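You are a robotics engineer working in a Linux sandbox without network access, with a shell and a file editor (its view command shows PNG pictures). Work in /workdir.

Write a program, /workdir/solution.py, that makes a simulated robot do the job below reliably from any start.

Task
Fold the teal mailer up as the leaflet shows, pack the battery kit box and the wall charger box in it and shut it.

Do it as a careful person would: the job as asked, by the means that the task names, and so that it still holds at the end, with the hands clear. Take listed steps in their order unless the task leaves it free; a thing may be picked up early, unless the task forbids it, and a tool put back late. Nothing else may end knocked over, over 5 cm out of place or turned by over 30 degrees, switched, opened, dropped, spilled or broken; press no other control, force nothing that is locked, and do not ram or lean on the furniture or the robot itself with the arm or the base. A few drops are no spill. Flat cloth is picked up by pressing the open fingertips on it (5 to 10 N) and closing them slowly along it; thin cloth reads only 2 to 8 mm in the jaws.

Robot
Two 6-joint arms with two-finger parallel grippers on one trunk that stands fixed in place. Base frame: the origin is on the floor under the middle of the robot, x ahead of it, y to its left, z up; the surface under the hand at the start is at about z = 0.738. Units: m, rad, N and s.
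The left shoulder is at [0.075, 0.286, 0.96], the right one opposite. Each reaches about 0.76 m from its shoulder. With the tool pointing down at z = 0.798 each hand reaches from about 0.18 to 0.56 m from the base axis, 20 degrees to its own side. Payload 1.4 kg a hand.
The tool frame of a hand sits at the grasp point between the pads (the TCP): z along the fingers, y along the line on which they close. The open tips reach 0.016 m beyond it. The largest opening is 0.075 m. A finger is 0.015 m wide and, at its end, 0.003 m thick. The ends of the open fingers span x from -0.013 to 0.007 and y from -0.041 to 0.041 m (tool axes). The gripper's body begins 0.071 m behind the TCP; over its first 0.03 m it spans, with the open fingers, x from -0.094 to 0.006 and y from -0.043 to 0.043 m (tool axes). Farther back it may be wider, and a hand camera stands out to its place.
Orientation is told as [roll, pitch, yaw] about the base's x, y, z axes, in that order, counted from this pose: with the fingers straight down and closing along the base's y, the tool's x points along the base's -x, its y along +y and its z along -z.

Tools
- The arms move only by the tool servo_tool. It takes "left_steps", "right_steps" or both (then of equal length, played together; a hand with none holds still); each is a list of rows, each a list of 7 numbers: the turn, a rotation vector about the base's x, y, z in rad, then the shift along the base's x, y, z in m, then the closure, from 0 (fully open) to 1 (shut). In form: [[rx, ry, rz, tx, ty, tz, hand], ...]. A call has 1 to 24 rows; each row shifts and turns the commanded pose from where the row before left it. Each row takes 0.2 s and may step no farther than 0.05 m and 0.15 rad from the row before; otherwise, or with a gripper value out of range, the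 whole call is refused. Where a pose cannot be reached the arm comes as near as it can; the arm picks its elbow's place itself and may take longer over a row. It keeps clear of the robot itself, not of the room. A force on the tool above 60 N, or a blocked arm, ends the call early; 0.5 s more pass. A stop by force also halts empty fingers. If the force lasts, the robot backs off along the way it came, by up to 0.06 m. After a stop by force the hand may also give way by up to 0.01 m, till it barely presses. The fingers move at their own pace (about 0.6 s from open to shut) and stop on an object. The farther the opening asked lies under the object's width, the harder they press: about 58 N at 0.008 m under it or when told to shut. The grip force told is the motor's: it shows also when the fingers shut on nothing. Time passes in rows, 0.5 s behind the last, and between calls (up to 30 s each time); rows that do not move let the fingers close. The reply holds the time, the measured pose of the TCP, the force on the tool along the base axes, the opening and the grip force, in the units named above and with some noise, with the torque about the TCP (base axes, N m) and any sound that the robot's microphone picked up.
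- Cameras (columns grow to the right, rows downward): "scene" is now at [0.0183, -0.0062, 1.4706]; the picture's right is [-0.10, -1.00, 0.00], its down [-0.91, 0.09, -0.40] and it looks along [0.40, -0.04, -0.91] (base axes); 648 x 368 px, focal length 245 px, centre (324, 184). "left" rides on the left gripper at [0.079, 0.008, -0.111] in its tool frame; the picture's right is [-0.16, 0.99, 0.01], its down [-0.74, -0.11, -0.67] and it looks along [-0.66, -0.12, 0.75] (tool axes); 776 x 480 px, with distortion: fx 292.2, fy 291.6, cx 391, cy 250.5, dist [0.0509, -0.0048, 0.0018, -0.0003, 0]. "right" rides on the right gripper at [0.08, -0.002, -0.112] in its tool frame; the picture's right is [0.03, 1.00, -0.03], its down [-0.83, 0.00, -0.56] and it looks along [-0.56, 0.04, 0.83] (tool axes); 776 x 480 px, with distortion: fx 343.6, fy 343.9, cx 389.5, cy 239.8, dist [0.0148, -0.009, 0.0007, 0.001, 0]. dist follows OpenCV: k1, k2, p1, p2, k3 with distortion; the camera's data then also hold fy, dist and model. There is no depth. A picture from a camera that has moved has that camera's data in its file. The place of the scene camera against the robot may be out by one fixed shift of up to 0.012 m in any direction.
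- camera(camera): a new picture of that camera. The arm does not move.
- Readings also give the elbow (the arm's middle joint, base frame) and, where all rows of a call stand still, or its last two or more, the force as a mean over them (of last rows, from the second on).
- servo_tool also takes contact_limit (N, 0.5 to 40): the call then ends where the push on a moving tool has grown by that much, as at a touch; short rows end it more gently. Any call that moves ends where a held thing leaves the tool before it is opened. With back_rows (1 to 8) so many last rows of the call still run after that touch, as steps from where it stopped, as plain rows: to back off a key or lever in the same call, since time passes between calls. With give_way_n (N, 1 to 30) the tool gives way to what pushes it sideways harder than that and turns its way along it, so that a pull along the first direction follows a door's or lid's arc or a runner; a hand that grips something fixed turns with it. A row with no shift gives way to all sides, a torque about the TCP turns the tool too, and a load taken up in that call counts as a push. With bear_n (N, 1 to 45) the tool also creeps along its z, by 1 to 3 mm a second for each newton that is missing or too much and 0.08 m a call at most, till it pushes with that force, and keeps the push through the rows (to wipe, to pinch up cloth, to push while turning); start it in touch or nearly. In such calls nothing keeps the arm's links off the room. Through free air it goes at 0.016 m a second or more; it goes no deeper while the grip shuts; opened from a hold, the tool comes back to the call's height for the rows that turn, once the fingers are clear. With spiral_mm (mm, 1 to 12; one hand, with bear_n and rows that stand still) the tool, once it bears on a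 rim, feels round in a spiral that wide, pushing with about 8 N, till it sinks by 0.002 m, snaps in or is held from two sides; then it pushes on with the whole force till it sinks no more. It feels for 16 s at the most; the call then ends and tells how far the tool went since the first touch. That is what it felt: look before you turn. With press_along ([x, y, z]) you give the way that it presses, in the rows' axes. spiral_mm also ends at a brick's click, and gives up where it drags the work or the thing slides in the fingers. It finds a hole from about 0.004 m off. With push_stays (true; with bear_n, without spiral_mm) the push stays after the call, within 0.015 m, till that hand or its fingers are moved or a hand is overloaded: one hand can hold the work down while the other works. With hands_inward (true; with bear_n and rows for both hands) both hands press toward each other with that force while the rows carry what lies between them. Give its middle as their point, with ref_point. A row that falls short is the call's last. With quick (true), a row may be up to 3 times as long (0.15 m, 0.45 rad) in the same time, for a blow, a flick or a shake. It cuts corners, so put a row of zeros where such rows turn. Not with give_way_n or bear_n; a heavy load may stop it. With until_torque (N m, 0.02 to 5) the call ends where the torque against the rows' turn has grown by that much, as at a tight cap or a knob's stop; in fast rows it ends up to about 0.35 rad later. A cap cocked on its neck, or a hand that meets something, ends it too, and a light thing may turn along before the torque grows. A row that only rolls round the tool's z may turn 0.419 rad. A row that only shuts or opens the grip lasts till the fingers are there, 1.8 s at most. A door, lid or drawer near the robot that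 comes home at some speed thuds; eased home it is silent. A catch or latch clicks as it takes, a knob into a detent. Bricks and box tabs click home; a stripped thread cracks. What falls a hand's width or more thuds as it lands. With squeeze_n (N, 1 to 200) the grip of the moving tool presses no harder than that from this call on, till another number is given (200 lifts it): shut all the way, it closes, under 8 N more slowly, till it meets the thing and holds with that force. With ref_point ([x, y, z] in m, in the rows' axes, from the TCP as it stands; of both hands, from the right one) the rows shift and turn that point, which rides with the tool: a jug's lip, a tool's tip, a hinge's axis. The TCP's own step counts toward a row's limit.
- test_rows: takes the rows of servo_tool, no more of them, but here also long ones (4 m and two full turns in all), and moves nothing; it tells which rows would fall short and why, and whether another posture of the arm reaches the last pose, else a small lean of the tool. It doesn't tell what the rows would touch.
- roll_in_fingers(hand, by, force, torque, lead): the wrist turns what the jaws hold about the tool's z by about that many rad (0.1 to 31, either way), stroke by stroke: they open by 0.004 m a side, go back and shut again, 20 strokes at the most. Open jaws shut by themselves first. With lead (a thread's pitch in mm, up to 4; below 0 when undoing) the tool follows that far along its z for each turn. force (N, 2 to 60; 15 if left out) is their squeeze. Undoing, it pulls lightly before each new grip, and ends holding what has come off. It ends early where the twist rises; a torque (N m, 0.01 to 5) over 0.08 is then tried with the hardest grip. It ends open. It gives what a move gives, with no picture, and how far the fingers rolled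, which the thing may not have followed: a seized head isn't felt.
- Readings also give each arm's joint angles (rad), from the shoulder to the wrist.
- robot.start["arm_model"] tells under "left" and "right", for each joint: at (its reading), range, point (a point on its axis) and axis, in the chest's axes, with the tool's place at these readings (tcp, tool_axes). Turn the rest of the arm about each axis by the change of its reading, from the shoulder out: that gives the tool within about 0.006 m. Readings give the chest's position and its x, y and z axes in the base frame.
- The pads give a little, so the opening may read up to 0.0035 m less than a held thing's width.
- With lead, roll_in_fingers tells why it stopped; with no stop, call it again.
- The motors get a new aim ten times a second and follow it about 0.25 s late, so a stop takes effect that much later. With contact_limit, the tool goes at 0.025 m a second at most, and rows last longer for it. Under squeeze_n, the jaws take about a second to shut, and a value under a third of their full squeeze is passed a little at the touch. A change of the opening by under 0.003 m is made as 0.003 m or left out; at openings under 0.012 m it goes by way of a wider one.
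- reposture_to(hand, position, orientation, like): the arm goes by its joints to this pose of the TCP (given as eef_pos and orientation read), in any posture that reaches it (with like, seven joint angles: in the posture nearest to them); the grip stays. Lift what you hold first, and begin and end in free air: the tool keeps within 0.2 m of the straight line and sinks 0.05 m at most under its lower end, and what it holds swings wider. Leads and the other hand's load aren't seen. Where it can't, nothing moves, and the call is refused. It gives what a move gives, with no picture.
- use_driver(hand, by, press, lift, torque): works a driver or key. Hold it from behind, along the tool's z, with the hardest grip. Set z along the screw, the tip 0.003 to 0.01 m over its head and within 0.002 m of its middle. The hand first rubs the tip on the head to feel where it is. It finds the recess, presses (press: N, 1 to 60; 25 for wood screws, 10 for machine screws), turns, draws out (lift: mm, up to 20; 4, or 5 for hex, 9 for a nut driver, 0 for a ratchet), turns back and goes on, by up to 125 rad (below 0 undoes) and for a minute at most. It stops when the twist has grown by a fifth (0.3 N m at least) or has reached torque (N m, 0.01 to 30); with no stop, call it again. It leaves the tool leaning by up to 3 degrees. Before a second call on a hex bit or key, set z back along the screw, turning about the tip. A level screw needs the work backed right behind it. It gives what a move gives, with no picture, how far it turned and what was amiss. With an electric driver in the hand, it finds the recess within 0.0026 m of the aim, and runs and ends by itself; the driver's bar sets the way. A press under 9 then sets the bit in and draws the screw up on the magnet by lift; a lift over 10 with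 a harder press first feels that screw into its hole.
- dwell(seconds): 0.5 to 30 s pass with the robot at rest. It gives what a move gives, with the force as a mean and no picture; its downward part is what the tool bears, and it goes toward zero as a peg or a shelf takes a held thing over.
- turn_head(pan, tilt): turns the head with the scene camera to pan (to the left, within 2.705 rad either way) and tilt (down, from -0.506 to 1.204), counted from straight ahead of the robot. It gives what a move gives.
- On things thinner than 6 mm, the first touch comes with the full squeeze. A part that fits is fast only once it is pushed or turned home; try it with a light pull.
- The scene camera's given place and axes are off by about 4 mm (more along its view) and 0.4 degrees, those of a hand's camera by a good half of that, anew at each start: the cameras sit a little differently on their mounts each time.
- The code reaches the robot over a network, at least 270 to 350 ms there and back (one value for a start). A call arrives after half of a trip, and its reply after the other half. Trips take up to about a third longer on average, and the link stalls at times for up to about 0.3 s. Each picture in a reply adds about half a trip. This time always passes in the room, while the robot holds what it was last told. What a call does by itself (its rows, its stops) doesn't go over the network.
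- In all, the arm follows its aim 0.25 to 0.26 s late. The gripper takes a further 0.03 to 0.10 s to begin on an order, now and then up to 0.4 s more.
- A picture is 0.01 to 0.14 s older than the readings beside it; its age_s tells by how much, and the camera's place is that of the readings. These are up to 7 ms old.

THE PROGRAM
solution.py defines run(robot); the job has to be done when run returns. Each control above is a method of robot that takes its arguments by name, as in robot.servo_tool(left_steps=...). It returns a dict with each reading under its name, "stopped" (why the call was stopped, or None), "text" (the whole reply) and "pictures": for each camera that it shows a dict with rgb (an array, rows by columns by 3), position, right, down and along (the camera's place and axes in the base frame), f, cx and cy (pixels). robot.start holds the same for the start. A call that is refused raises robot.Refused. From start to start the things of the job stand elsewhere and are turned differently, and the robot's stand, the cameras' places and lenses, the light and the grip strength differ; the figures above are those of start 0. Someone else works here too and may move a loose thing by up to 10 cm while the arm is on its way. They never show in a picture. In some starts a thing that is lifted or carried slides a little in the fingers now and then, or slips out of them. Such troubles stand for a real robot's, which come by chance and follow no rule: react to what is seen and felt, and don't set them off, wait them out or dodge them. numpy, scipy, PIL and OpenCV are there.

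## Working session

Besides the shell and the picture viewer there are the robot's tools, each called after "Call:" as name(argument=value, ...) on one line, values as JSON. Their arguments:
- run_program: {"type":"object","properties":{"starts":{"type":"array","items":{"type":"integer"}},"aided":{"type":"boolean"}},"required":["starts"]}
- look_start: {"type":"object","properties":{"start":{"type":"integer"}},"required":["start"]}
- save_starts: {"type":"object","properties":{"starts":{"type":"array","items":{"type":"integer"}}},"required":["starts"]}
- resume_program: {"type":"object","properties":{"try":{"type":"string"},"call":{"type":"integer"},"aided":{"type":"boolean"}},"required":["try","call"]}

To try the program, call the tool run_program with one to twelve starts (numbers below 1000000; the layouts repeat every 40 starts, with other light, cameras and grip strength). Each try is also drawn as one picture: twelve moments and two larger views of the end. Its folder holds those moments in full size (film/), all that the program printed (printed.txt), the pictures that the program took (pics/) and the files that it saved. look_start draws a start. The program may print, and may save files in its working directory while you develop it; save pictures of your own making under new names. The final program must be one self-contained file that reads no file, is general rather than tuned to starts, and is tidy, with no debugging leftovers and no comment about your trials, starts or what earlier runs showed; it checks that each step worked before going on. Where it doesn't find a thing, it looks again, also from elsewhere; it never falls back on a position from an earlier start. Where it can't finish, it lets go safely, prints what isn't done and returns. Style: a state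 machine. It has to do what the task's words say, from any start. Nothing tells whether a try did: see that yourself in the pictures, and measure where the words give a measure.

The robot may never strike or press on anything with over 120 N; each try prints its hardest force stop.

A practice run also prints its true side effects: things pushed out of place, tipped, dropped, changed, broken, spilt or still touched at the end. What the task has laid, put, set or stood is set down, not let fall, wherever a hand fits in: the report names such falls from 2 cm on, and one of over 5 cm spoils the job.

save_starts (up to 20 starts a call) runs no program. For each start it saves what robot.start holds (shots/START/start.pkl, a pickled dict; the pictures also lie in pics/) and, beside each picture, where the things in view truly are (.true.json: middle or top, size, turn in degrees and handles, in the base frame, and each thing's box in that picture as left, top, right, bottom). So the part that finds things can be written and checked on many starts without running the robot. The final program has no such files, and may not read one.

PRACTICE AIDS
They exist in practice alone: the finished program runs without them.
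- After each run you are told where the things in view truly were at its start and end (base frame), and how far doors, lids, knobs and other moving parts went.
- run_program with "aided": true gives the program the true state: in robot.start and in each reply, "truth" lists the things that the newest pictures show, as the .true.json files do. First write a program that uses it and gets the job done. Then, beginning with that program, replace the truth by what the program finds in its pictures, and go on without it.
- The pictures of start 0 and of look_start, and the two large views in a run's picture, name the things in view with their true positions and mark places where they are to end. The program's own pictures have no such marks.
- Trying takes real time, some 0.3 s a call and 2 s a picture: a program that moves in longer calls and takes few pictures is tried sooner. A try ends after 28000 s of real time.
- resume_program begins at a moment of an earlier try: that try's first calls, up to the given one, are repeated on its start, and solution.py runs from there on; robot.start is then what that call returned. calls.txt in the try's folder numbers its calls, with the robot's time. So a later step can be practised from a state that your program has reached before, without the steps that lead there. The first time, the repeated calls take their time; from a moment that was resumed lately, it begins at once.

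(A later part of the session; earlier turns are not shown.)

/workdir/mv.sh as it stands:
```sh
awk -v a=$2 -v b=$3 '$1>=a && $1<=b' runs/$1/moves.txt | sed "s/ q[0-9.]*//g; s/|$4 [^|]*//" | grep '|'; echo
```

```bash
cd /workdir && ls && python3 sx.py 186 | tail -30 && sh mv.sh 186_start141 495 515 l
```

```text
__pycache__
crop.py
dry.py
ed.py
exp
fin.sh
latch.py
lg.sh
lib.py
mk.sh
mont.py
mv.sh
old
pics
reach.py
resume.txt
runs
shots
sm.sh
solution.py
src
src_bak_093
st.sh
start0
summ.py
sx.py
tmp
top.py
tune.py
unused.py
start140 drag.l 173:lf.r drag.l drag.l ?lBE=1(18) drag.l rf.r drag.r rb.l drag.r cb.r drag.r cb.r drag.r cf.r drag.l cbe.l tfe.l cbe.r tfe.r drag.l ls.l ls.r sb.r 555:FS.l *cc !![sides: an arm finds no free way] ll.r ls.r 626:FS.r *cc tw.l tw.r tf.r 783:lw.l ?lW=121(88) lift_lid.l TUCK.r ?flap=105(89) END done 849 real 2392 cpu 227 | 0.81 lid=93 flap=105(89)
start141 drag.l 191:lf.r drag.l rf.r rb.r cb.l cf.r cbe.l tfe.l cbe.r cbe.r tfe.r ls.l ls.r sb.r 427:FS.l *cc 458:FS.r *cc *crack !![pack: (right hand): held thing left tool; commanded pose is ] tw.l tw.r tf.r 692:lw.l TUCK.r ?flap=105(89) END done 741 real 2048 cpu 166 | 0.80 lid=93 flap=105(89)
start143 dc.l dc.l dc.l !![clear: mailer has been moved] drag.l drag.l drag.l drag.l drag.l 327:lf.r lift_ear.r drag.l drag.l 398:lf.r drag.l rf.r hold_base.r hold_base.l hold_base.l hold_base.l hold_base.l hold_base.l Not done: laying the base flat did not work, so the mailer i END done 508 real 1254 cpu 110 | 0.96 tilt13.2
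start144 drag.l 151:lf.l lift_ear.r 187:lf.r drag.l drag.l rf.r drag.r rb.l cb.r cf.l cbe.l tfe.l cbe.r tfe.r ls.l ls.r sb.l 440:FS.l *cc 466:FS.r(O7@2) *cc !![pack: wall charger box has been moved] tw.l tw.r tf.r 661:lw.l lift_lid.l TUCK.r ?flap=105(89) END done 726 real 2045 cpu 162 | 0.80 lid=93 flap=105(89)
start145 drag.l 156:lf.r rf.l drag.r rb.r cb.r cf.l cbe.l tfe.l cbe.r tfe.r ls.l ls.r sb.r 374:FS.l *cc 403:FS.r *cc tw.l tw.r tf.r 579:lw.l TUCK.r ?flap=105(89) END done 628 real 1812 cpu 136 | 0.79 lid=93 flap=105(89) rW=88
start146 !![clear: battery kit box has been moved] drag.l 194:lf.r drag.l lift_ear.r 248:lf.r rf.r rb.r cb.l cf.r cbe.l tfe.l cbe.r cbe.r tfe.r ls.l ls.r sb.l 473:FS.l *cc 504:FS.r *cc tw.l tw.r tf.r !![flaps: (right hand): arm was blocked; commanded pose is now ] drag.r tf.r 711:lw.l ?lW=71(88) lift_lid.l TUCK.r ?flap=105(89) END done 778 real 2148 cpu 160 | 0.80 lid=94 flap=105(89)
start147 drag.l 143:lf.r lift_ear.r drag.l 195:lf.r rf.r drag.r rb.r drag.r cb.r cf.r cbe.l tfe.l cbe.r cbe.r tfe.r ls.l ls.r sb.r 448:FS.l *cc 478:FS.r *cc drag.l tw.l tw.r tf.r 665:lw.l TUCK.r ?flap=105(89) END done 709 real 2073 cpu 162 | 0.76 @400,58/1.0 lid=93 flap=105(89) rW=76(89)
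start148 !![clear: wall charger box has been moved] drag.l drag.l 181:lf.l rf.r drag.r rb.r cb.r cf.l cbe.l tfe.l cbe.r tfe.r ls.l ls.r sb.r 399:FS.l *cc 434:FS.r *cc tw.l tw.r drag.l tf.r 623:lw.l TUCK.r ?flap=105(89) END done 670 real 1875 cpu 154 | 0.79 lid=93 flap=105(89)
start149 126:lf.l drag.l lift_ear.r 178:lf.r rf.r drag.r rb.r cb.r cf.r cbe.l tfe.l cbe.r tfe.r ls.l ls.r sb.r 393:FS.l *cc 420:FS.r *cc tw.l tw.r tf.r 588:lw.l ?lW=127(88) TUCK.r END done 632 real 1889 cpu 149 | 0.80 lid=93 flap=90 lW=127(88)
start150 !![clear: battery kit box has been moved] dc.r dc.r drag.l 179:lf.l drag.l rf.r drag.r rb.r cb.l cf.r cbe.l tfe.l cbe.r cbe.r tfe.r ls.l ls.r sb.r 425:FS.l *cc 462:FS.r *cc tw.l tw.r tf.r 631:lw.l TUCK.r ?flap=105(88) END done 678 real 1904 cpu 132 | 0.82 lid=93 flap=105(88)
start151 drag.l 144:lf.r drag.l drag.l rf.r drag.r rb.r cb.r cf.r cbe.l tfe.l cbe.r cbe.r tfe.r ls.l ls.r sb.l 411:FS.l *cc ll.r 455:FS.r *cc drag.l tw.l tw.r tf.r 633:lw.l TUCK.r press_lid.l ?flap=105(89) END done 689 real 1965 cpu 184 | 0.76 lid=93 flap=105(89)
start153 drag.l drag.l 156:lf.l !![walls: finger has slipped off card] drag.l lift_ear.r lift_ear.r 226:lf.r drag.l rf.r rb.r cb.r cf.r cbe.l tfe.l cbe.r tfe.r ls.l ls.r sb.r 442:FS.l *cc 469:FS.r *cc drag.l !![pack: battery kit box has been moved] nudge_carton.r nudge_carton.r tw.l tw.r tf.r 769:lw.l TUCK.r ?flap=105(89) END done 815 real 2172 cpu 157 | 0.79 lid=93 flap=105(89) lW=88 rW=88
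```

```bash
cd /workdir && cat src/e_rig.py
```

```text
# ---------------------------------------------------------------- the robot as a whole

class Trouble(Exception):
    """A step did not work out."""


def attitude(heading, tilt=0.0, roll=0.0):
    """A hand's turn, in degrees: its body lies towards the heading from its tips; tilt swings the tips that way."""
    return rotv(heading * DEG * EZ) @ rotv(roll * DEG * EX) @ rotv(-tilt * DEG * EY) @ TOOL_DOWN


@dataclass
class Stop:
    """A pose of the fingertips on a path, the opening (mm) and push (N) there, and what the mailer does then.

    The fingers may touch and clasp what is named. The push acts at a point told from the fingertips."""
    pose: np.ndarray
    opening: float = 0.0
    force: tuple = (0.0, 0.0, 0.0)
    mailer: Mailer = None
    touch: tuple = ()
    clasp: tuple = ()
    speed: float = 0.08
    pause: int = 0
    exact: bool = False
    then: str = None
    held: bool = True
    trimmed: bool = True
    at: tuple = (0.0, 0.0, 0.0)

    def shifted(self, by, **changes):
        return replace(self, pose=pose(by) @ self.pose, **changes)

    def rows_from(self, last):
        shift, turn = gap(last.pose, self.pose)
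        return 1 + int(max(np.linalg.norm(shift) / (0.2 * self.speed), np.linalg.norm(turn) / min(0.1, 1.5 * self.speed),
                           np.linalg.norm(np.subtract(self.force, last.force)) / min(4, 80 * self.speed),
                           abs(self.opening - last.opening) / 8 * (self.speed < 0.07)))


class Rig:
    """Moves the fingertips to true poses and takes pictures."""

    def __init__(self, robot):
        self.robot = robot
        self.arms = {hand: Arm(robot.start, hand) for hand in HANDS}
        self.scene_fix = np.eye(4)
        self.clicks = 0

    def call(self, name, **arguments):
        try:
            reply = getattr(self.robot, name)(**arguments)
        except self.robot.Refused as refusal:
            raise Trouble(f"a call was refused: {refusal}") from refusal
        for arm in self.arms.values():
            arm.take(reply)
        return self.listen(reply)

    def listen(self, reply):
        self.clicks += sum(line.count("click") for line in reply["text"].split("\n") if line.startswith("heard"))
        return reply

    def look(self, name):
        view = View(name, self.listen(self.robot.camera(camera=name))["pictures"][name])
        if name == "scene":
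            view.pose = view.pose @ self.scene_fix
        else:
            arm = self.arms[name]
            arm.q = arm.solve_read(view.pose @ inv(arm.mount), arm.q)
            view.pose = arm.true_camera(arm.q, arm.way)
            doubt = np.interp(len(arm.sightings), [0, 1, 5, 7], [6, 3.5, 2.5, 1])
            view.cov = np.diag(np.repeat([0.003, 0.012], 3) * doubt) ** 2
        for hand, arm in self.arms.items():
            balls = arm.balls(arm.q, arm.width / MM)
            view.hide(np.vstack([balls[:2 * len(FINGER) + 25], balls[-6:]]) if hand == name else balls)
        return view

    def send(self, aims, **options):
        """Send one call's worth of aims. Gives how many are done, and why the call was cut short if it was."""
        rows, passed, ends = {hand: [] for hand in aims}, {hand: [] for hand in aims}, [0]
        count = len(next(iter(aims.values())))
        for k in range(int(np.ceil(count / np.ceil(count / 22)))):
            gaps = {hand: gap(self.arms[hand].aim, aims[hand][k][0]) for hand in aims}
            pieces = 1 + int(max(max(np.linalg.norm(shift) / 0.048, np.linalg.norm(turn) / 0.145)
                                 for shift, turn in gaps.values()))
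            if k and ends[-1] + pieces > 24:
                break
            ends.append(ends[-1] + pieces)
            for hand, (shift, turn) in gaps.items():
                arm, (aim, opening) = self.arms[hand], aims[hand][k]
                rows[hand] += [np.r_[turn / pieces, shift / pieces, np.clip(1 - opening / WIDE, 0, 1)].tolist()] * pieces
                passed[hand] += [blend(arm.aim, aim, (piece + 1) / pieces) for piece in range(pieces)]
                arm.aim = aim
        reply = self.call("servo_tool", **{hand + "_steps": rows[hand] for hand in aims}, **options)
        why = reply["stopped"] or next((line for line in reply["text"].split("\n") if "out of reach" in line), None)
        if not why:
            return len(ends) - 1, None
        row = re.search(r"row (\d+)", why)
        row = np.clip(int(row[1]) if row else 1, 1, ends[-1])
        for hand, arm in self.arms.items():
            if reply["stopped"] or hand + " hand out of reach" in reply["text"]:
                arm.aim, arm.aim_known = read_pose(reply, hand), False
            elif hand in aims:
                arm.aim, arm.aim_known = passed[hand][row - 1], False
        return int(np.searchsorted(ends, row)) - 1, why

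    def play(self, aims, **options):
        """Go through lists of aims. Card that slips from the fingers, or a row a little short, is no reason to stop."""
        hitches, carrying = 0, any(self.arms[hand].cargo for hand in aims)
        while any(aims.values()):
            done, why = self.send(aims, **options)
            if why:
                hitches += 1
                short = re.search(r"short by ([\d.]+) m", why)
                done += hitches * bool(short)
                if hitches > 8 or not (float(short[1]) < 0.05 if short else "left the tool" in why and not carrying):
                    raise Trouble(why)
            aims = {hand: rest[done:] for hand, rest in aims.items()}

    def fix_aim(self, hand):
        """After a call that was cut short, tell the robot the hand's aim anew."""
        arm = self.arms[hand]
        turn = Rotation.from_matrix(arm.aim[:3, :3] @ TOOL_DOWN).as_euler("xyz")
        if arm.aim_known and np.linalg.norm(gap(arm.tip, arm.goal)[0]) < 0.01:
            return
        with suppress(Trouble):
            self.call("reposture_to", hand=hand, position=arm.aim[:3, 3].tolist(), orientation=turn.tolist(),
                      like=np.insert(arm.aim_q, 2, 0).tolist())
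            arm.aim_known = True

    def move(self, paths, **options):
        """Lead the fingertips along straight lines through stops; the hands pass their k-th stops together."""
        arms = {hand: self.arms[hand] for hand in paths}
        last = {hand: Stop(arm.goal, arm.opening, arm.push) for hand, arm in arms.items()}
        rows, first = {hand: [] for hand in paths}, {hand: arm.opening for hand, arm in arms.items()}
        for stops in zip(*paths.values()):
            stops = dict(zip(paths, stops))
            count = max(stops[hand].rows_from(last[hand]) for hand in paths)
            for hand, arm in arms.items():
                a, b = last[hand], stops[hand]
                arm.push_at = b.at
                for u in np.arange(1, count + 1) / count:
                    arm.push = (1 - u) * np.asarray(a.force) + u * np.asarray(b.force)
                    arm.opening = b.opening + (1 - u) * (a.opening - b.opening)
                    arm.trim *= 1 if b.trimmed else 0.75
                    rows[hand].append(arm.row_to(arm.solve(blend(a.pose, b.pose, u), arm.goal_q)[0]))
                rows[hand] += [arm.row_to(arm.goal_q)] * max(stop.pause for stop in stops.values())
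            last = stops
        if any(opening != first[hand] for hand in paths for _, opening in rows[hand]):
            # The fingers answer about a row sooner than the arm.
            for hand in paths:
                aims, openings = zip(*rows[hand])
                rows[hand] = list(zip(aims + aims[-1:], (first[hand],) + openings))
        self.play(rows, **options)

    def settle(self, hands, within=0.0012, tries=3):
        """Trim the aims until the fingertips rest where they should."""
        for _ in range(tries):
            rows = {}
            for hand in hands:
                arm = self.arms[hand]
                if np.linalg.norm(gap(arm.tip, arm.goal)[0]) > within:
                    goal = arm.goal_q
                    short = goal - arm.q
                    arm.trim += 0.8 * short * (short * arm.way > 0)
                    arm.trim += 0.5 * short * (short * arm.way <= 0)
                    arm.goal_q = goal - short * (np.abs(short) > 0.002)
                    rows[hand] = [arm.row_to(goal)]
            if not rows:
                return
            self.play(rows)

    def arrive(self, hand):
        self.settle([hand], tries=1)
        shift = gap(self.arms[hand].tip, self.arms[hand].goal)[0]
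        if np.linalg.norm(shift) > 0.009 and self.arms[hand].force @ unit(shift) < -4:
            raise Trouble("something is in the way of the fingers")
        self.settle([hand], tries=2)

    def steady(self, hand, stop):
        self.settle([hand], 0.002)

    def skim(self, hand, stop):
        """Ease the fingertips off the table if they have met it sooner than reckoned."""
        arm = self.arms[hand]
        rise = gap(arm.goal, arm.tip)[0][2]
        if rise > 0.0035:
            arm.trim += arm.solve(pose(rise * EZ) @ arm.goal, arm.goal_q)[0] - arm.goal_q

    def check_hold(self, hand, stop, within=0.022):
        if np.linalg.norm(gap(self.arms[hand].tip, stop.pose)[0]) > within:
            raise Trouble("the finger has slipped off the card")

    def check_pinch(self, hand, stop):
        if self.arms[hand].width < 0.0008:
            raise Trouble("the fingers have missed the card")

    def press_on(self, hand, within=0.0012, tries=5):
        """Push harder until the fingertips have got as far as they should against what resists them."""
        arm = self.arms[hand]
        way = unit(arm.push)
        for _ in range(tries):
            short = gap(arm.tip, arm.goal)[0] @ way
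            if short < within:
                return
            stiffness = 1 / (way @ arm.compliance() @ way)
            self.move({hand: [Stop(arm.goal, arm.opening, arm.push + min(3.0, 0.3 + stiffness * short) * way)]})

    def slide(self, paths):
        """Drag what the hands hold along these stops, and pull harder at the end until it has come all the way."""
        arms = {hand: self.arms[hand] for hand in paths}
        offsets = {hand: gap(arm.tip, arm.goal)[0] for hand, arm in arms.items()}
        self.move(paths)
        for _ in range(4):
            shorts = {hand: (gap(arm.tip, arm.goal)[0] - offsets[hand]) * [1, 1, 0] for hand, arm in arms.items()}
            if max(map(np.linalg.norm, shorts.values())) < 0.004:
                return
            self.move({hand: [Stop(arm.goal, arm.opening, arm.push + np.clip(200 * shorts[hand], -1.5, 1.5), pause=1)]
                       for hand, arm in arms.items()})

    def ratchet(self, hand, stop):
        """Squeeze again and again until the doubled wall is as thin as it should be."""
        self.check_hold(hand, stop, 0.035)
        arm, stop = self.arms[hand], replace(stop, speed=0.08)
        for _ in range(8):
            if arm.width > 0.0105:
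                self.move({hand: [replace(stop, opening=arm.width / MM + 7, pause=1), stop]})
        if arm.width < 0.005:
            raise Trouble("the side wall has slipped from the fingers")

    def press_home(self, hand, stop):
        """Until both tabs click: squeeze the wall's foot over its slots, hold it there lightly while pressing harder, and let go."""
        arm, across, push = self.arms[hand], stop.pose[:3, 1], np.linalg.norm(stop.force)
        most = min(62, push * 0.275 / np.abs(arm.lead(arm.goal_q, stop.force, stop.at)).max())
        for force in (46, 49, 51, 52):
            if self.clicks >= 2:
                return
            push = min(push + np.clip(force - np.linalg.norm(arm.force), -4, 8), most)
            eased = replace(stop, pose=arm.goal, pause=0)
            self.move({hand: [eased, replace(eased, opening=0, pause=1)]})
            shift, turn = gap(stop.pose, arm.tip)
            square = pose(stop.pose[:3, 3] + across * (shift @ across), rotv(turn - across * (turn @ across)) @ stop.pose[:3, :3])
            pressed = replace(stop, pose=square, force=push * unit(stop.force))
            self.move({hand: [replace(pressed, opening=0, pause=12)]}, squeeze_n=2)
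            self.move({hand: [pressed]})
            self.play({hand: [(arm.aim, arm.opening)]}, squeeze_n=200)

    def relax(self, holder=None):
        """Let the arms rest where they are and open the fingers; only a hand that holds the mailer down goes on doing so."""
        for hand, arm in self.arms.items():
            arm.push, arm.trim, arm.goal_q = -10.0 * (hand == holder) * EZ, np.zeros(6), arm.q
            if not arm.cargo and arm.width > 0.001 and hand != holder:
                arm.opening = np.clip(arm.width / MM + 12, 44, WIDE)
        self.play({hand: [arm.row_to(arm.q)] * 3 for hand, arm in self.arms.items()}, squeeze_n=200)

    def open_to(self, hand, opening):
        if opening != self.arms[hand].opening:
            self.arms[hand].opening = opening
            self.play({hand: [(self.arms[hand].aim, opening)]})

    def clasp(self, hand, width):
        """Close on a light box, each time with a run-up and a little further, until the fingers press it gently."""
        arm = self.arms[hand]
        for opening in np.arange(width + 3.5, width - 8, -0.7):
            self.open_to(hand, opening + 4.5)
            arm.opening = opening
            self.play({hand: [(arm.aim, opening)] * 4}, squeeze_n=6)
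            if arm.grip > 4.5:
                return
        raise Trouble("the fingers have missed a box")

    def swing(self, routes):
        """Go by the joints through these lists of joint angles, all hands in the same time."""
        ways, lengths = {}, {}
        for hand, route in routes.items():
            arm = self.arms[hand]
            knots = [arm.goal_q, *route]
            ways[hand] = np.vstack([knots[0]] + [np.linspace(a, b, 9)[1:] for a, b in zip(knots, knots[1:])])
            poses = [arm.chain(q)[0] for q in ways[hand]]
            lengths[hand] = np.cumsum([0] + [max(np.linalg.norm(shift) / 0.04, np.linalg.norm(turn) / 0.13, 1e-6)
                                             for shift, turn in map(gap, poses, poses[1:])])
        sizes = np.r_[0.3, np.ones(int(max(length[-1] for length in lengths.values()))), 0.5, 0.2, 0.06]
        rows = {}
        for hand, length in lengths.items():
            arm, rows[hand] = self.arms[hand], []
            for u in np.cumsum(sizes) / sizes.sum() * length[-1]:
                arm.trim *= 0.7
                rows[hand].append(arm.row_to(np.array([np.interp(u, length, joint) for joint in ways[hand].T])))
        self.play(rows)
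        for hand in routes:
            self.arms[hand].learn_lag()
```

```bash
cd /workdir && cat src/m_job.py
```

```text
# ---------------------------------------------------------------- looking and handling

TABLE_ABOUT = 0.738


class Cramped(Trouble):
    """There is no room for a motion."""


class Moved(Trouble):
    """A thing no longer lies where it was seen."""


def hidden_creases(m):
    """The creases that can hardly be seen under a side wall that is rolled over, or that the latched sides hold fast."""
    fast = ["front", "back", "left outer", "right outer"] if all(map(m.latched, HANDS)) else []
    return fast + [name for side in HANDS if m.angles[side + " outer"] > 30 for name in side_parts(side)[1 if m.rolled(side) else 3:]]


def doubts(m, changed=()):
    """How far the mailer may be off from what is known of it."""
    fast = [name for side in HANDS if m.latched(side) for name in (side + " outer", "front", "back")]
    fast += ["lid"] if m.angles["lid"] > 25 else []
    creases = [0.5 if name in hidden_creases(m) else 12 if name in changed else 1.5 if name in fast else 6 if m.angles[name] > 6 else 2
               for name in NAMES[1:]]
    return spread(0.008, 0.05, creases, tilt=0.1 if 3 < m.angles["back"] < 35 else 0.002)


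def track_mailer(views, states):
    """Fit the mailer to pictures after a step that was to lead it through these states, and may have stopped short."""
    changed = [name for name in NAMES[1:] if np.ptp([state.angles[name] for state in states]) > 4]

    def best(guesses, *others):
        return max([*others, *(Sighting(views, guess, doubts(guess, changed)) for guess in guesses)],
                   key=lambda seen: (max(seen.mailer.angles.values()) < 140, seen.score))

    def differ(a, b):
        return np.abs(a.stack - b.stack)[:, :3, :3].max() > 0.25 or np.abs(a.place - b.place)[:3, 3].max() > 0.015

    guesses = []
    for state in states[::-1]:
        rocked = [state.lying(), state.lying(state.angles["back"])] if 3 < state.angles["back"] < 70 else [state]
        guesses += [guess for guess in rocked if all(differ(guess, other) for other in guesses)]
    seen = best(guesses)
    for share, turn in ((0.5, 45), (0.35, 180)):
        if seen.share() < share:
            seen = best([search_mailer(views[-1], guess, turn) for guess in {states[0], states[-1]}], seen)
    for crease in NAMES[1:]:
        shares = [seen.share(name, unseen=crease not in changed) for name in NAMES if crease in (name, PANELS[name].parent)]
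        if min(shares) < 0.4 and crease not in hidden_creases(seen.mailer):
            angle = seen.best_angle(crease)
            if abs(angle - seen.mailer.angles[crease]) > 7:
                seen = best([seen.mailer.bent({crease: angle})], seen)
    if max(state.angles["lid"] for state in states) > 25:
        lid, likeness = lid_angle(seen)
        if likeness > 0.8:
            changed = ["flap"]
            return best([seen.mailer.bent({"lid": lid, "flap": flap, **wings}) for flap in (50, 70, 90, 105)
                         for wings in ({}, {side + " wing": 88 for side in HANDS})])
    return best([seen.mailer])


def pairs(m, motion, hold, hands=HANDS):
    return [{hand: partial(motion, m.lying()), OTHER[hand]: partial(hold, m)} for hand in hands]


def parts(paths, first, last):
    return {path.hand: path.stops[first:last] for path in paths}


class Worker:
    """Keeps track of the mailer and the boxes, and carries motions out."""

    def __init__(self, robot):
        self.rig = Rig(robot)
        self.arms = self.rig.arms
        self.planner = Planner(self.arms)
        self.things = self.planner.things
        self.mailer = None
        self.table = None
        self.calibrated_at = None
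        self.handling = None
        self.holder = None
        self.folder = "left"
        self.passed = []
        self.latching = set()
        self.clicked = set()
        self.filled = False
        self.leeway = 0.005

    @property
    def cartons(self):
        return [self.things[name] for name in CARTONS if name in self.things]

    def best_fit(self, choices, tries):
        """Paths for the choice of motions that fits the room best, and their lack of room."""
        fits = []
        for scatter in (0, 0.5, 0.7, 0.7)[:tries]:
            for motions in choices:
                fits.append(self.planner.fit(motions, scatter))
            paths, lack, _ = min(fits, key=lambda fit: fit[2])
            if lack < 0.004:
                break
        return paths, lack

    def plan(self, *choices, limit=0.016, tries=4):
        paths, lack = self.best_fit(choices, tries)
        if lack > limit:
            raise Cramped("there is no room for a motion")
        return paths

    def travel(self, goals, openings=None):
        """Bring the arms to these joint angles and openings, one after the other."""
        openings = {hand: arm.opening if arm.cargo else 0.0 for hand, arm in self.arms.items()} | (openings or {})

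        def go(hand, q):
            arm = self.arms[hand]
            if np.allclose(q, arm.goal_q, atol=1e-3) and arm.opening == openings[hand]:
                return True
            room = self.planner.lacks(self.planner.bodies(hand, arm.goal_q, openings[hand]), self.mailer).max() < 0.002
            for opening in dict.fromkeys([openings[hand]] * int(room) + [arm.opening]):
                route = self.planner.route(hand, q, opening, self.mailer)
                if route:
                    self.rig.open_to(hand, opening)
                    if not opening and not arm.cargo and arm.width > 0.0012:
                        raise Trouble("the fingers have caught something")
                    self.rig.swing({hand: route})
                    self.rig.open_to(hand, openings[hand])
                    return True
            return False

        waiting = [hand for hand, q in goals.items() if not go(hand, q)]
        if waiting and (waiting[1:] or len(goals) == 1) and not np.any(self.arms[OTHER[waiting[0]]].push):
            go(OTHER[waiting[0]], self.arms[OTHER[waiting[0]]].rest)
        if not all(go(hand, goals[hand]) for hand in waiting):
            raise Trouble("an arm finds no free way")

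    def approach(self, paths):
        self.travel({path.hand: path.joints[0] for path in paths}, {path.hand: path.stops[0].opening for path in paths})

    def follow(self, path, first=1, last=None, holder=None):
        """Go along a part of a path; the holding hand braces against the push. Card that proves stiff is pushed harder."""
        stops = path.stops[first:last]
        cuts = [0] + [k + 1 for k, stop in enumerate(stops[:-1]) if stop.exact or stop.then] + [len(stops)]
        for a, b in zip(cuts, cuts[1:]):
            moves, end = {path.hand: stops[a:b]}, stops[b - 1]
            if holder:
                held = holder.stops[-1]
                moves[holder.hand] = [replace(held, force=held.force - np.multiply(stop.force, [0.5, 0.5, 0]))
                                      for stop in stops[a:b]]
            self.passed += [stop.mailer for stop in stops[a:b]]
            self.rig.move(moves)
            if end.then:
                getattr(self.rig, end.then)(path.hand, end)
            elif end.exact and np.any(end.force):
                self.rig.press_on(path.hand)
                gain = np.linalg.norm(self.arms[path.hand].push) / np.linalg.norm(end.force)
                stops = [replace(stop, force=np.multiply(stop.force, gain)) for stop in stops]
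            elif end.exact:
                self.rig.arrive(path.hand)

    def hold(self, holder):
        self.approach([holder])
        self.check_stayed()
        self.follow(holder)
        self.holder = holder.hand

    def let_go(self, holder):
        self.holder = None
        self.rig.move({holder.hand: holder.stops[-2::-1]})

    def withdraw(self):
        """Let go and draw each hand back along its fingers, as far as there is room."""
        holder, self.holder = self.holder, None
        for hand in sorted(HANDS, key=lambda hand: hand == holder):
            self.rig.relax(None if hand == holder else holder)
            arm = self.arms[hand]
            ways = 0.3 * EZ - 0.8 * arm.goal[:3, 2], EZ + 0.1 * EX
            for back, way in product((0.11, 0.08, 0.05, 0.025), ways) if arm.tip[2, 3] < self.planner.table + 0.25 else ():
                stop = Stop(pose(back * way) @ arm.goal, arm.opening)
                q, miss = arm.solve(stop.pose, arm.goal_q)
                bodies, other = self.planner.bodies(hand, q, arm.opening), self.planner.bodies(OTHER[hand])
                if max(miss - 0.01, 0.015 - deck_gap(bodies[1]), self.planner.lack_between(bodies, other)) < 0.005:
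                    self.rig.move({hand: [stop]})
                    break

    def find_blank(self):
        """Find the flat blank from the head; the level that it lies on tells how the head's camera sits."""
        for pan in (0.1, 0.5, -0.3):
            self.rig.call("turn_head", pan=pan, tilt=1.05)
            view = self.rig.look("scene")
            view.cov = np.diag(np.repeat([0.002, 0.007], 3) ** 2)
            seen = Sighting([view], search_mailer(view, Mailer(pose([0.4, 0.1, TABLE_ABOUT]))), spread(0.01, 0.05, 0.1, 0.01))
            seen = Sighting([view], seen.mailer.lying(), spread(0.005, 0.02, 0.1, 0.01))
            if seen.share() > 0.55:
                self.rig.scene_fix = self.rig.scene_fix @ inv(view.pose) @ seen.cameras[0]
                view.pose = seen.cameras[0]
                self.mailer = Mailer(seen.mailer.lying().place)
                self.planner.table = self.mailer.place[2, 3] - HALF_CARD
                return view
        raise Trouble("the flat mailer is not to be seen")

    def calibrate(self):
        """Learn each arm's errors from how the flat blank looks in its camera."""
        for hand, arm in self.arms.items():
            for figures in SURVEY:
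                paths, lack, _ = self.planner.fit({hand: partial(survey, self.mailer, *figures)})
                if lack > 0.005:
                    continue
                self.approach(paths)
                seen = Sighting([self.rig.look(hand)], self.mailer, spread(1e-5, 1e-5, 0.01, 1e-5, 1e-5))
                if seen.counts[0] > 50 and seen.share() > 0.55:
                    arm.calibrate(seen.cameras[0], seen.cov[-6:, -6:])
            self.travel({hand: arm.rest})
            if len(arm.sightings) < 4:
                raise Trouble("a hand's camera does not find the mailer")
        self.calibrated_at = self.mailer.place

    def spot_cartons(self, views, sought=None):
        """Note where the boxes lie; gives the names of those that no view shows.

        Unless a box is sought, it only counts if it is seen clearly and near to where it was."""
        missing = []
        for name in CARTONS:
            known = name != sought and self.things.get(name)
            found = [(misfit, carton) for view in views
                     for misfit, carton in search_carton(view, name, self.mailer, self.planner.table)
                     if not known or (misfit < 0.25 and np.linalg.norm(gap(known.place, carton.place)[0]) < 0.16)]
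            if found:
                self.things[name] = min(found, key=lambda pair: pair[0])[1]
            else:
                missing.append(name)
        return missing

    def seek(self, name):
        """Look for a box with the hands' cameras, first where it was last seen."""
        spots = [self.things[name].place[:2, 3]] if name in self.things else []
        for x, y in spots + [(x, y) for y in (-0.15, -0.4, 0.1, 0.4) for x in (0.35, 0.55)]:
            hand = "right" if y < 0.15 else "left"
            with suppress(Trouble):
                self.approach(self.plan({hand: partial(look_at, self.mailer, np.array([x, y, self.planner.table]), 330, 70)}))
                if name not in self.spot_cartons([self.rig.look("scene"), self.rig.look(hand)], name):
                    self.handling = None
                    return
        raise Trouble(f"the {name} is not to be found")

    def see(self):
        """See how the mailer and the boxes are now."""
        views = [self.rig.look(name) for name in (*HANDS, "scene")]
        seen = track_mailer(views, [*self.passed, self.mailer])
        if seen.share() < 0.35:
            raise Trouble("the mailer does not look as it should")
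        m = seen.mailer.lying(seen.mailer.tilt * (seen.mailer.tilt > 2))
        self.clicked |= self.latching if self.rig.clicks else set()
        for side in filter(m.rolled, HANDS):
            m = m.bent(dict(zip(side_parts(side), [90] * 5 if side in self.clicked else [88, 50, 105, 90, 90])))
        self.clicked = set(filter(m.latched, HANDS))
        if self.clicked:
            upright = 86 + 2 * len(self.clicked)
            m = m.bent({"front": upright, "back": upright, "lid": m.angles["lid"] + m.angles["back"] - upright})
        self.mailer = Mailer(pose((self.planner.table + HALF_CARD - m.hinge[2]) * EZ) @ m.place, m.angles)
        if not self.filled:
            self.spot_cartons(views[::-1])

    def observe(self, expected=None):
        """Step back and look."""
        self.passed.insert(0, self.mailer)
        self.mailer = expected or self.mailer
        self.approach(self.plan({hand: partial(watch, self.mailer) for hand in HANDS}, limit=0.05))
        for hand in HANDS:
            self.rig.fix_aim(hand)
        self.see()
        self.passed = []

    def check_stayed(self):
        """Make sure that nobody has moved the mailer while the arms were on their way."""
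        seen = Sighting([self.rig.look("scene")], self.mailer, doubts(self.mailer))
        shift, turn = gap(self.mailer.place, seen.mailer.place)
        if len(seen.fits) > 25 and (seen.share() < 0.35 or max(np.linalg.norm(shift), abs(turn[2]) / 8) > self.leeway):
            self.leeway += 0.003
            raise Moved("the mailer has been moved")

    def begin(self, *choices):
        paths = self.plan(*choices)
        self.approach(paths[::-1])
        self.check_stayed()
        return paths

    def fold(self, motion, hold, hands):
        """One of these hands makes the motion while the other holds the mailer."""
        work, holder = self.plan(*pairs(self.mailer, motion, hold, hands))
        self.folder = work.hand
        self.hold(holder)
        self.mailer = holder.stops[-1].mailer
        self.approach([work])
        self.rig.clicks, self.latching = 0, {work.hand} if motion is fold_side else set()
        held = sum(stop.held for stop in work.stops)
        try:
            self.follow(work, last=held, holder=holder)
        finally:
            if motion is fold_side:
                self.passed.append(self.mailer.bent(dict(zip(side_parts(work.hand), SPRUNG_SIDE))))
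            if motion is tuck_flap:
                self.passed.append(self.mailer.bent(MISSED_TUCK))
        self.let_go(holder)
        if work.stops[held:]:
            self.follow(work, held)
        self.observe(work.stops[-1].mailer)

    def flatten(self):
        """Tip the mailer back onto its base."""
        holder, = self.plan(*({hand: partial(hold_base, self.mailer)} for hand in HANDS))
< truncated lines 315-357 >
... hand, carton, packing=False):
        """The box, turned each way that the hand can take it."""
        away = unit(carton.place[:2, 3] - SHOULDER[hand])
        return [end for end in map(carton.facing, (carton.heading, carton.heading + np.pi))
                if end.place[:2, 0] @ away > -0.3 and self.fits(hand, end, end.place, packing)]

    def beside(self, carton):
        return taken(self.mailer, [other for other in self.cartons if other is not carton])

    def carry(self, name, goals_for):
        """Carry a box to the first that suits of a hand's goals; a box that can't be gripped is drawn nearer instead."""
        carton, gripped = self.things[name], False
        distance = {hand: np.linalg.norm(carton.place[:2, 3] - SHOULDER[hand]) for hand in HANDS}
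        for hand in sorted(HANDS, key=lambda hand: distance[hand] + 0.1 * SIDE[hand]):
            if stretch(hand, spot_of(carton)[None])[0] > 0.11:
                continue
            self.travel({OTHER[hand]: self.arms[OTHER[hand]].rest})
            ends = self.grips(hand, carton)
            gripped |= bool(ends)
            for goal in goals_for(hand) if ends else ():
                packing = self.mailer.contains(goal[:3, 3])
                for end in ends:
                    if self.fits(hand, end, goal, packing):
                        self.handling, self.things[name] = name, end
                        self.move_carton(hand, name, partial(shift_carton, self.mailer, goal, packing))
                        return self.seek(name)
        hand = min(HANDS, key=distance.get)
        if gripped and distance[hand] < 0.45:
            raise Cramped(f"the {name} can't be carried to its place")
        self.travel({OTHER[hand]: self.arms[OTHER[hand]].rest})
        motion, goal = draw_carton, nearer_spot(carton, hand, self.table, self.beside(carton))
        if carton.place[0, 3] < 0.26:
            motion, goal = nudge_carton, pose((0.28 - carton.place[0, 3]) * EX) @ carton.place
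        self.handling = name
        self.follow(self.reach_carton(hand, name, partial(motion, self.mailer, goal)))
        self.things[name] = replace(carton, place=goal)
        return self.seek(name)

    def move_carton(self, hand, name, motion):
        rig, arm = self.rig, self.arms[hand]
        path = self.reach_carton(hand, name, motion)
        over, _, around, above, there = path.stops
        self.follow(path, last=3)
        carton = self.things[name]
        rig.clasp(hand, carton.size[1] / MM)
        arm.cargo = replace(self.things.pop(name), place=inv(around.pose) @ carton.place)
        try:
            rig.move({hand: [replace(over, opening=arm.opening)]})
            self.travel({hand: path.joints[3]})
            rig.settle([hand])
            self.check_stayed()
        except Trouble:
            if arm.grip > 1.5:
                self.travel({hand: path.joints[0]})
                self.set_down(hand, around, over)
            raise
        else:
            self.set_down(hand, there, above)
        finally:
            if arm.cargo:
                self.things[name], arm.cargo = replace(carton, place=pose([*arm.tip[:2, 3], self.table.z])), None

    def set_down(self, hand, there, above):
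        rig, arm = self.rig, self.arms[hand]
        rig.move({hand: [there.shifted(0.012 * EZ, opening=arm.opening)]})
        rig.settle([hand])
        rig.move({hand: [there.shifted(-0.001 * EZ, opening=arm.opening, speed=0.03)]})
        carton, arm.cargo = arm.cargo, None
        self.things[carton.name] = replace(carton, place=there.pose @ carton.place)
        rig.open_to(hand, there.opening)
        rig.move({hand: [above]}, squeeze_n=200)


# ---------------------------------------------------------------- the job

class Stuck(Exception):
    """A step has been tried too often."""


class Job(Worker):
    """A state machine. Each state checks its step against what was last seen and names the next state;
    after anything is done to the mailer, the checks begin again from the first."""

    def __init__(self, robot):
        super().__init__(robot)
        self.tries = Counter()
        self.state = "survey"

    def count(self, step, most=6):
        self.tries[step] += 1
        if self.tries[step] > most:
            raise Stuck(f"{step} did not work")

    def attempt(self, motion, hold, side=None):
        """Try a fold; where either hand may do it and it has failed twice, the hands swap their parts if they can."""
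        step, hands = f"{side or ''} {motion.__name__}".strip().replace("_", " "), [side] if side else HANDS
        self.count(step)
        if not side and self.tries[step] in (3, 5):
            swapped = [OTHER[self.folder]]
            hands = swapped if self.best_fit(pairs(self.mailer, motion, hold, swapped), 2)[1] < 0.006 else hands
        with self.needing_room():
            self.fold(motion, hold, hands)
        return "clear"

    @contextmanager
    def needing_room(self):
        """A step that finds no room gets the mailer moved elsewhere."""
        self.tries["sliding the mailer"] = 0
        try:
            yield
        except Cramped:
            self.shun_spot(10)
            raise

    def shun_spot(self, weight):
        self.table.snags[self.mailer.flat][tuple(spot_of(self.mailer))] += weight

    def choose_spot(self):
        """The best spot for the mailer; while it is flat, the first folds are planned there beforehand."""
        m, snags = self.mailer.lying(), self.table.snags[True]
        while (spot := tuple(best_spot(m, self.table))) not in snags and m.flat and len(snags) < 20:
            boxes, there = {name: self.things.pop(name) for name in CARTONS}, Mailer(m.place).at(*spot)
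            lack = max(self.best_fit(choices, 1)[1] for choices in (pairs(there, lift_front, hold_back_middle),
                                                                    pairs(there.tipped(8), raise_front, hold_back)))
            snags[spot] = np.clip((lack - 0.005) / 0.002, 0, 4) ** 2
            self.things.update(boxes)
        return np.array(spot)

    def packing_goals(self, carton, side, hand):
        """The box's place in the mailer or, if the hand can't take it at the slant for that, places where it can."""
        if self.grips(hand, carton, True):
            return [self.mailer.place @ pose([0.002, side * (0.06 - carton.size[1] / 2), HALF_CARD])]
        spots = parking_spots(carton, hand, self.table, taken(self.mailer, []) - 0.08, self.beside(carton))
        return (spot for spot in spots if self.grips(hand, replace(carton, place=spot), True))

    def survey(self):
        self.count("finding the things")
        self.rig.swing({hand: [arm.rest] for hand, arm in self.arms.items()})
        view = self.find_blank()
        missing = self.spot_cartons([view])
        self.calibrate()
        for name in missing:
            self.seek(name)
        self.table = self.things["surroundings"] = Table(view, self.mailer, self.cartons)
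        return "clear"

    def clear(self):
        """Put the boxes out of the way of the folding."""
        if all(map(self.mailer.latched, HANDS)):
            return "finish" if self.mailer.closed else "place"
        zone = working_zone(self.mailer, self.table, self.choose_spot())
        for carton in sorted(self.cartons, key=lambda carton: carton.place[0, 3]):
            spots = partial(parking_spots, carton, table=self.table, zone=zone, others=self.beside(carton))
            now, best = crowding(carton, [spot_of(carton), spot_of(replace(carton, place=spots("right")[0]))], zone)
            step = f"moving the {carton.name} aside"
            if now > best + (0.04 if self.tries[step] else 0.005) and self.tries[step] < 6:
                self.count(step)
                self.carry(carton.name, spots)
                return "clear"
        return "place"

    def place(self):
        """Slide the mailer to where both hands can work on it."""
        m = self.mailer.lying()
        spot = self.choose_spot()
        now, best = awkwardness(m, self.table, np.array([spot_of(m), spot]))
        slides, off = self.tries["sliding the mailer"], np.linalg.norm((spot - spot_of(m)) * [1, 0.6, 0.15])
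        fragile = self.mailer.tilt > 10 or m.tucked or (self.filled and m.angles["lid"] > 25 and not self.tries["tuck flap"])
        if now > best + 2 + slides ** 2 and off > 0.008 + 0.003 * slides and slides < 5 and not fragile:
            self.count("sliding the mailer")
            self.slide_mailer(spot)
            return "clear"
        if max(m.angles.values()) < 4 and np.linalg.norm(gap(self.calibrated_at, m.place)[0]) > 0.08:
            self.travel({hand: arm.rest for hand, arm in self.arms.items()})
            self.mailer = Mailer(m.place)
            self.calibrate()
        return "walls"

    def walls(self):
        angles = self.mailer.angles
        if angles["back"] < 3 and angles["front"] < 25:
            side = "left" if self.mailer.heading < 0 else "right"
            bent = [side for side in (side, OTHER[side]) if angles[side + " front ear"] > 6]
            if not bent and 2 * self.tries["lift front"] > self.tries[side + " lift ear"]:
                return self.attempt(lift_ear, hold_inside, side)
            return self.attempt(lift_front, hold_back_middle, *bent[:1])
        if self.mailer.flat:
            self.attempt(raise_front, hold_back)
            # A lid that has not come up was caught under the leaflet's edge.
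            self.table.margin += 0.012 * (self.mailer.angles["back"] < 12 and self.mailer.angles["front"] > 25)
            return "clear"
        if self.mailer.tilt > 4:
            self.count("laying the base flat")
            self.flatten()
            return "clear"
        if angles["back"] < 35:
            return self.attempt(raise_back, hold_base)
        for wall, motion, hold in (("back", crease_back, hold_side), ("front", crease_front, hold_side)):
            if angles[wall] < 82 - 5 * self.tries["crease " + wall] and max(angles[f"{side} {wall} ear"] for side in HANDS) < 45:
                return self.attempt(motion, hold)
        return "ears"

    def ears(self):
        for side in HANDS:
            for ear, motion in ((" back ear", crease_back_ear), (" front ear", twist_front_ear)):
                if self.mailer.angles[side + ear] < 66 and self.mailer.angles[side + " outer"] < 20:
                    return self.attempt(motion, hold_side, side)
        return "sides"

    def sides(self):
        m = self.mailer
        tries = {side: self.tries[side + " fold side"] for side in HANDS if not m.latched(side)}
        if len(tries) == 1 and m.angles["lid"] > 3 + 2 * sum(self.tries[side + " lean lid"] for side in HANDS):
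            return self.attempt(lean_lid, hold_wall, *tries)
        for side in tries:
            outer, top, inner = (m.angles[name] for name in side_parts(side)[:3])
            edge = m.point(side + " inner", 0, SIDE[side] * 250)[2] - m.place[2, 3]
            if edge < 0.015 + 0.003 * (tries[side] - self.tries[side + " lift side"] // 2) and outer < 30:
                return self.attempt(lift_side, hold_inside, side)
            if outer < 32 and top + inner > 60:
                return self.attempt(pull_side, hold_inside, side)
        for side in tries:
            for wall, motion in (("front", stand_front), ("back", stand_back)):
                if len(tries) == 2 and m.angles[wall] < 80 - 8 * max(0, self.tries["stand " + wall] - tries[side]):
                    return self.attempt(motion, hold_inside)
            return self.attempt(fold_side, hold_inside, side)
        return "flaps" if self.filled else "pack"

    def pack(self):
        m = self.mailer
        near, far = sorted(self.cartons, key=lambda carton: np.linalg.norm(gap(carton.place, m.place)[0]))
        for carton, other in ((near, far), (far, near)):
            if not m.contains(carton.points(FLANKS)):
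                self.count(f"packing the {carton.name}", 8)
                mine, others = (apply(inv(m.place), box.place[:3, 3])[1] for box in (carton, other))
                side = np.sign(mine * (not m.contains(other.place[:3, 3])) - others)
                with self.needing_room():
                    self.carry(carton.name, partial(self.packing_goals, carton, side))
                return "clear"
        self.filled = True
        for carton in self.cartons:
            del self.things[carton.name]
        return "flaps"

    def flaps(self):
        angles = self.mailer.angles
        if angles["lid"] < 25:
            for side in HANDS:
                if angles[side + " wing"] < 38:
                    return self.attempt(twist_wing, hold_wall, side)
            if angles["flap"] < 72 - 7 * self.tries["twist flap"]:
                return self.attempt(twist_flap, hold_wall)
        return "shut"

    def shut(self):
        m = self.mailer
        if m.angles["lid"] < 25:
            self.count("leading the wings in")
            paths = self.begin({hand: partial(lead_wings, m) for hand in HANDS})
            self.passed += [stop.mailer for stop in paths[0].stops]
            self.rig.move(parts(paths, 1, 2))
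            self.rig.settle(HANDS)
            self.rig.move(parts(paths, 2, None))
            self.observe(paths[0].stops[-1].mailer.bent({"lid": 45}))
            return "clear"
        if m.tucked:
            self.count("pressing the lid shut")
            path, = self.begin(*({hand: partial(press_lid, m)} for hand in HANDS))
            self.follow(path)
            self.observe(path.stops[-1].mailer)
            return "clear"
        if m.angles["lid"] > 58:
            return self.attempt(lift_lid, hold_rim)
        slack = m.angles["flap"] < 64 - 12 * (self.tries["crease flap"] > self.tries["tuck flap"])
        return self.attempt(crease_flap if slack else tuck_flap, hold_rim)

    def recover(self):
        """Let go, step back and look again."""
        self.count("recovering", 24)
        self.withdraw()
        if not self.table:
            return "survey"
        with suppress(Trouble):
            self.see()
        self.observe()
        if self.handling:
            self.seek(self.handling)
        return "clear"

    def finish(self):
        self.travel({hand: arm.rest for hand, arm in self.arms.items()})
        return "done"

    def give_up(self):
        with suppress(Trouble):
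            self.withdraw()
            if self.mailer:
                self.finish()
        return "done"

    def step(self):
        try:
            self.state = getattr(self, self.state)()
        except Stuck as why:
            print(f"Not done: {why}, so the mailer is not folded, packed and shut.")
            self.state = "give_up"
        except Trouble as why:
            print(f"In state {self.state}: {why}")
            self.state = "recover"


def run(robot):
    job = Job(robot)
    while job.state != "done":
        job.step()
```

```bash
cd /workdir && ls runs/186_start141 | grep -v sight | head -60 | tr '\n' ' '; echo; sed -n '495,515p' runs/186_start141/calls.txt | cut -c1-330; cat mv.sh; grep -n "^5[01][0-9]\b" runs/186_start141/moves.txt | cut -c1-220 | head -20
```

```text
calls.txt ck_0039_.pkl ck_0085_.pkl ck_0137_.pkl ck_0155_.pkl ck_0191_.pkl ck_0207_.pkl ck_0223_.pkl ck_0243_.pkl ck_0255_.pkl ck_0275_.pkl ck_0300_.pkl ck_0315_.pkl ck_0333_.pkl ck_0348_.pkl ck_0364_.pkl ck_0382_.pkl ck_0398_.pkl ck_0415_.pkl ck_0427_.pkl ck_0458_.pkl ck_0481_.pkl ck_0539_.pkl ck_0571_.pkl ck_0590_.pkl ck_0640_.pkl ck_0659_.pkl ck_0675_.pkl ck_0692_.pkl ck_0710_.pkl ck_0739_.pkl ck_0741_.pkl film.png log.txt moves.txt printed.txt solution.py 
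495 1206.7 s servo_tool
496 1208.8 s servo_tool
497 1210.4 s servo_tool
498 1212.5 s servo_tool
499 1214.1 s servo_tool
500 1216.0 s servo_tool
501 1217.3 s servo_tool
502 1219.0 s servo_tool
503 1220.6 s servo_tool
504 1222.5 s servo_tool
505 1224.1 s servo_tool
506 1226.0 s servo_tool
507 1227.6 s servo_tool
508 1229.5 s servo_tool
509 1230.6 s servo_tool
510 1232.0 s servo_tool
511 1233.0 s servo_tool
512 1234.2 s servo_tool
513 1235.9 s servo_tool
514 1237.4 s servo_tool
515 1239.4 s servo_tool
awk -v a=$2 -v b=$3 '$1>=a && $1<=b' runs/$1/moves.txt | sed "s/ q[0-9.]*//g; s/|$4 [^|]*//" | grep '|'; echo
```

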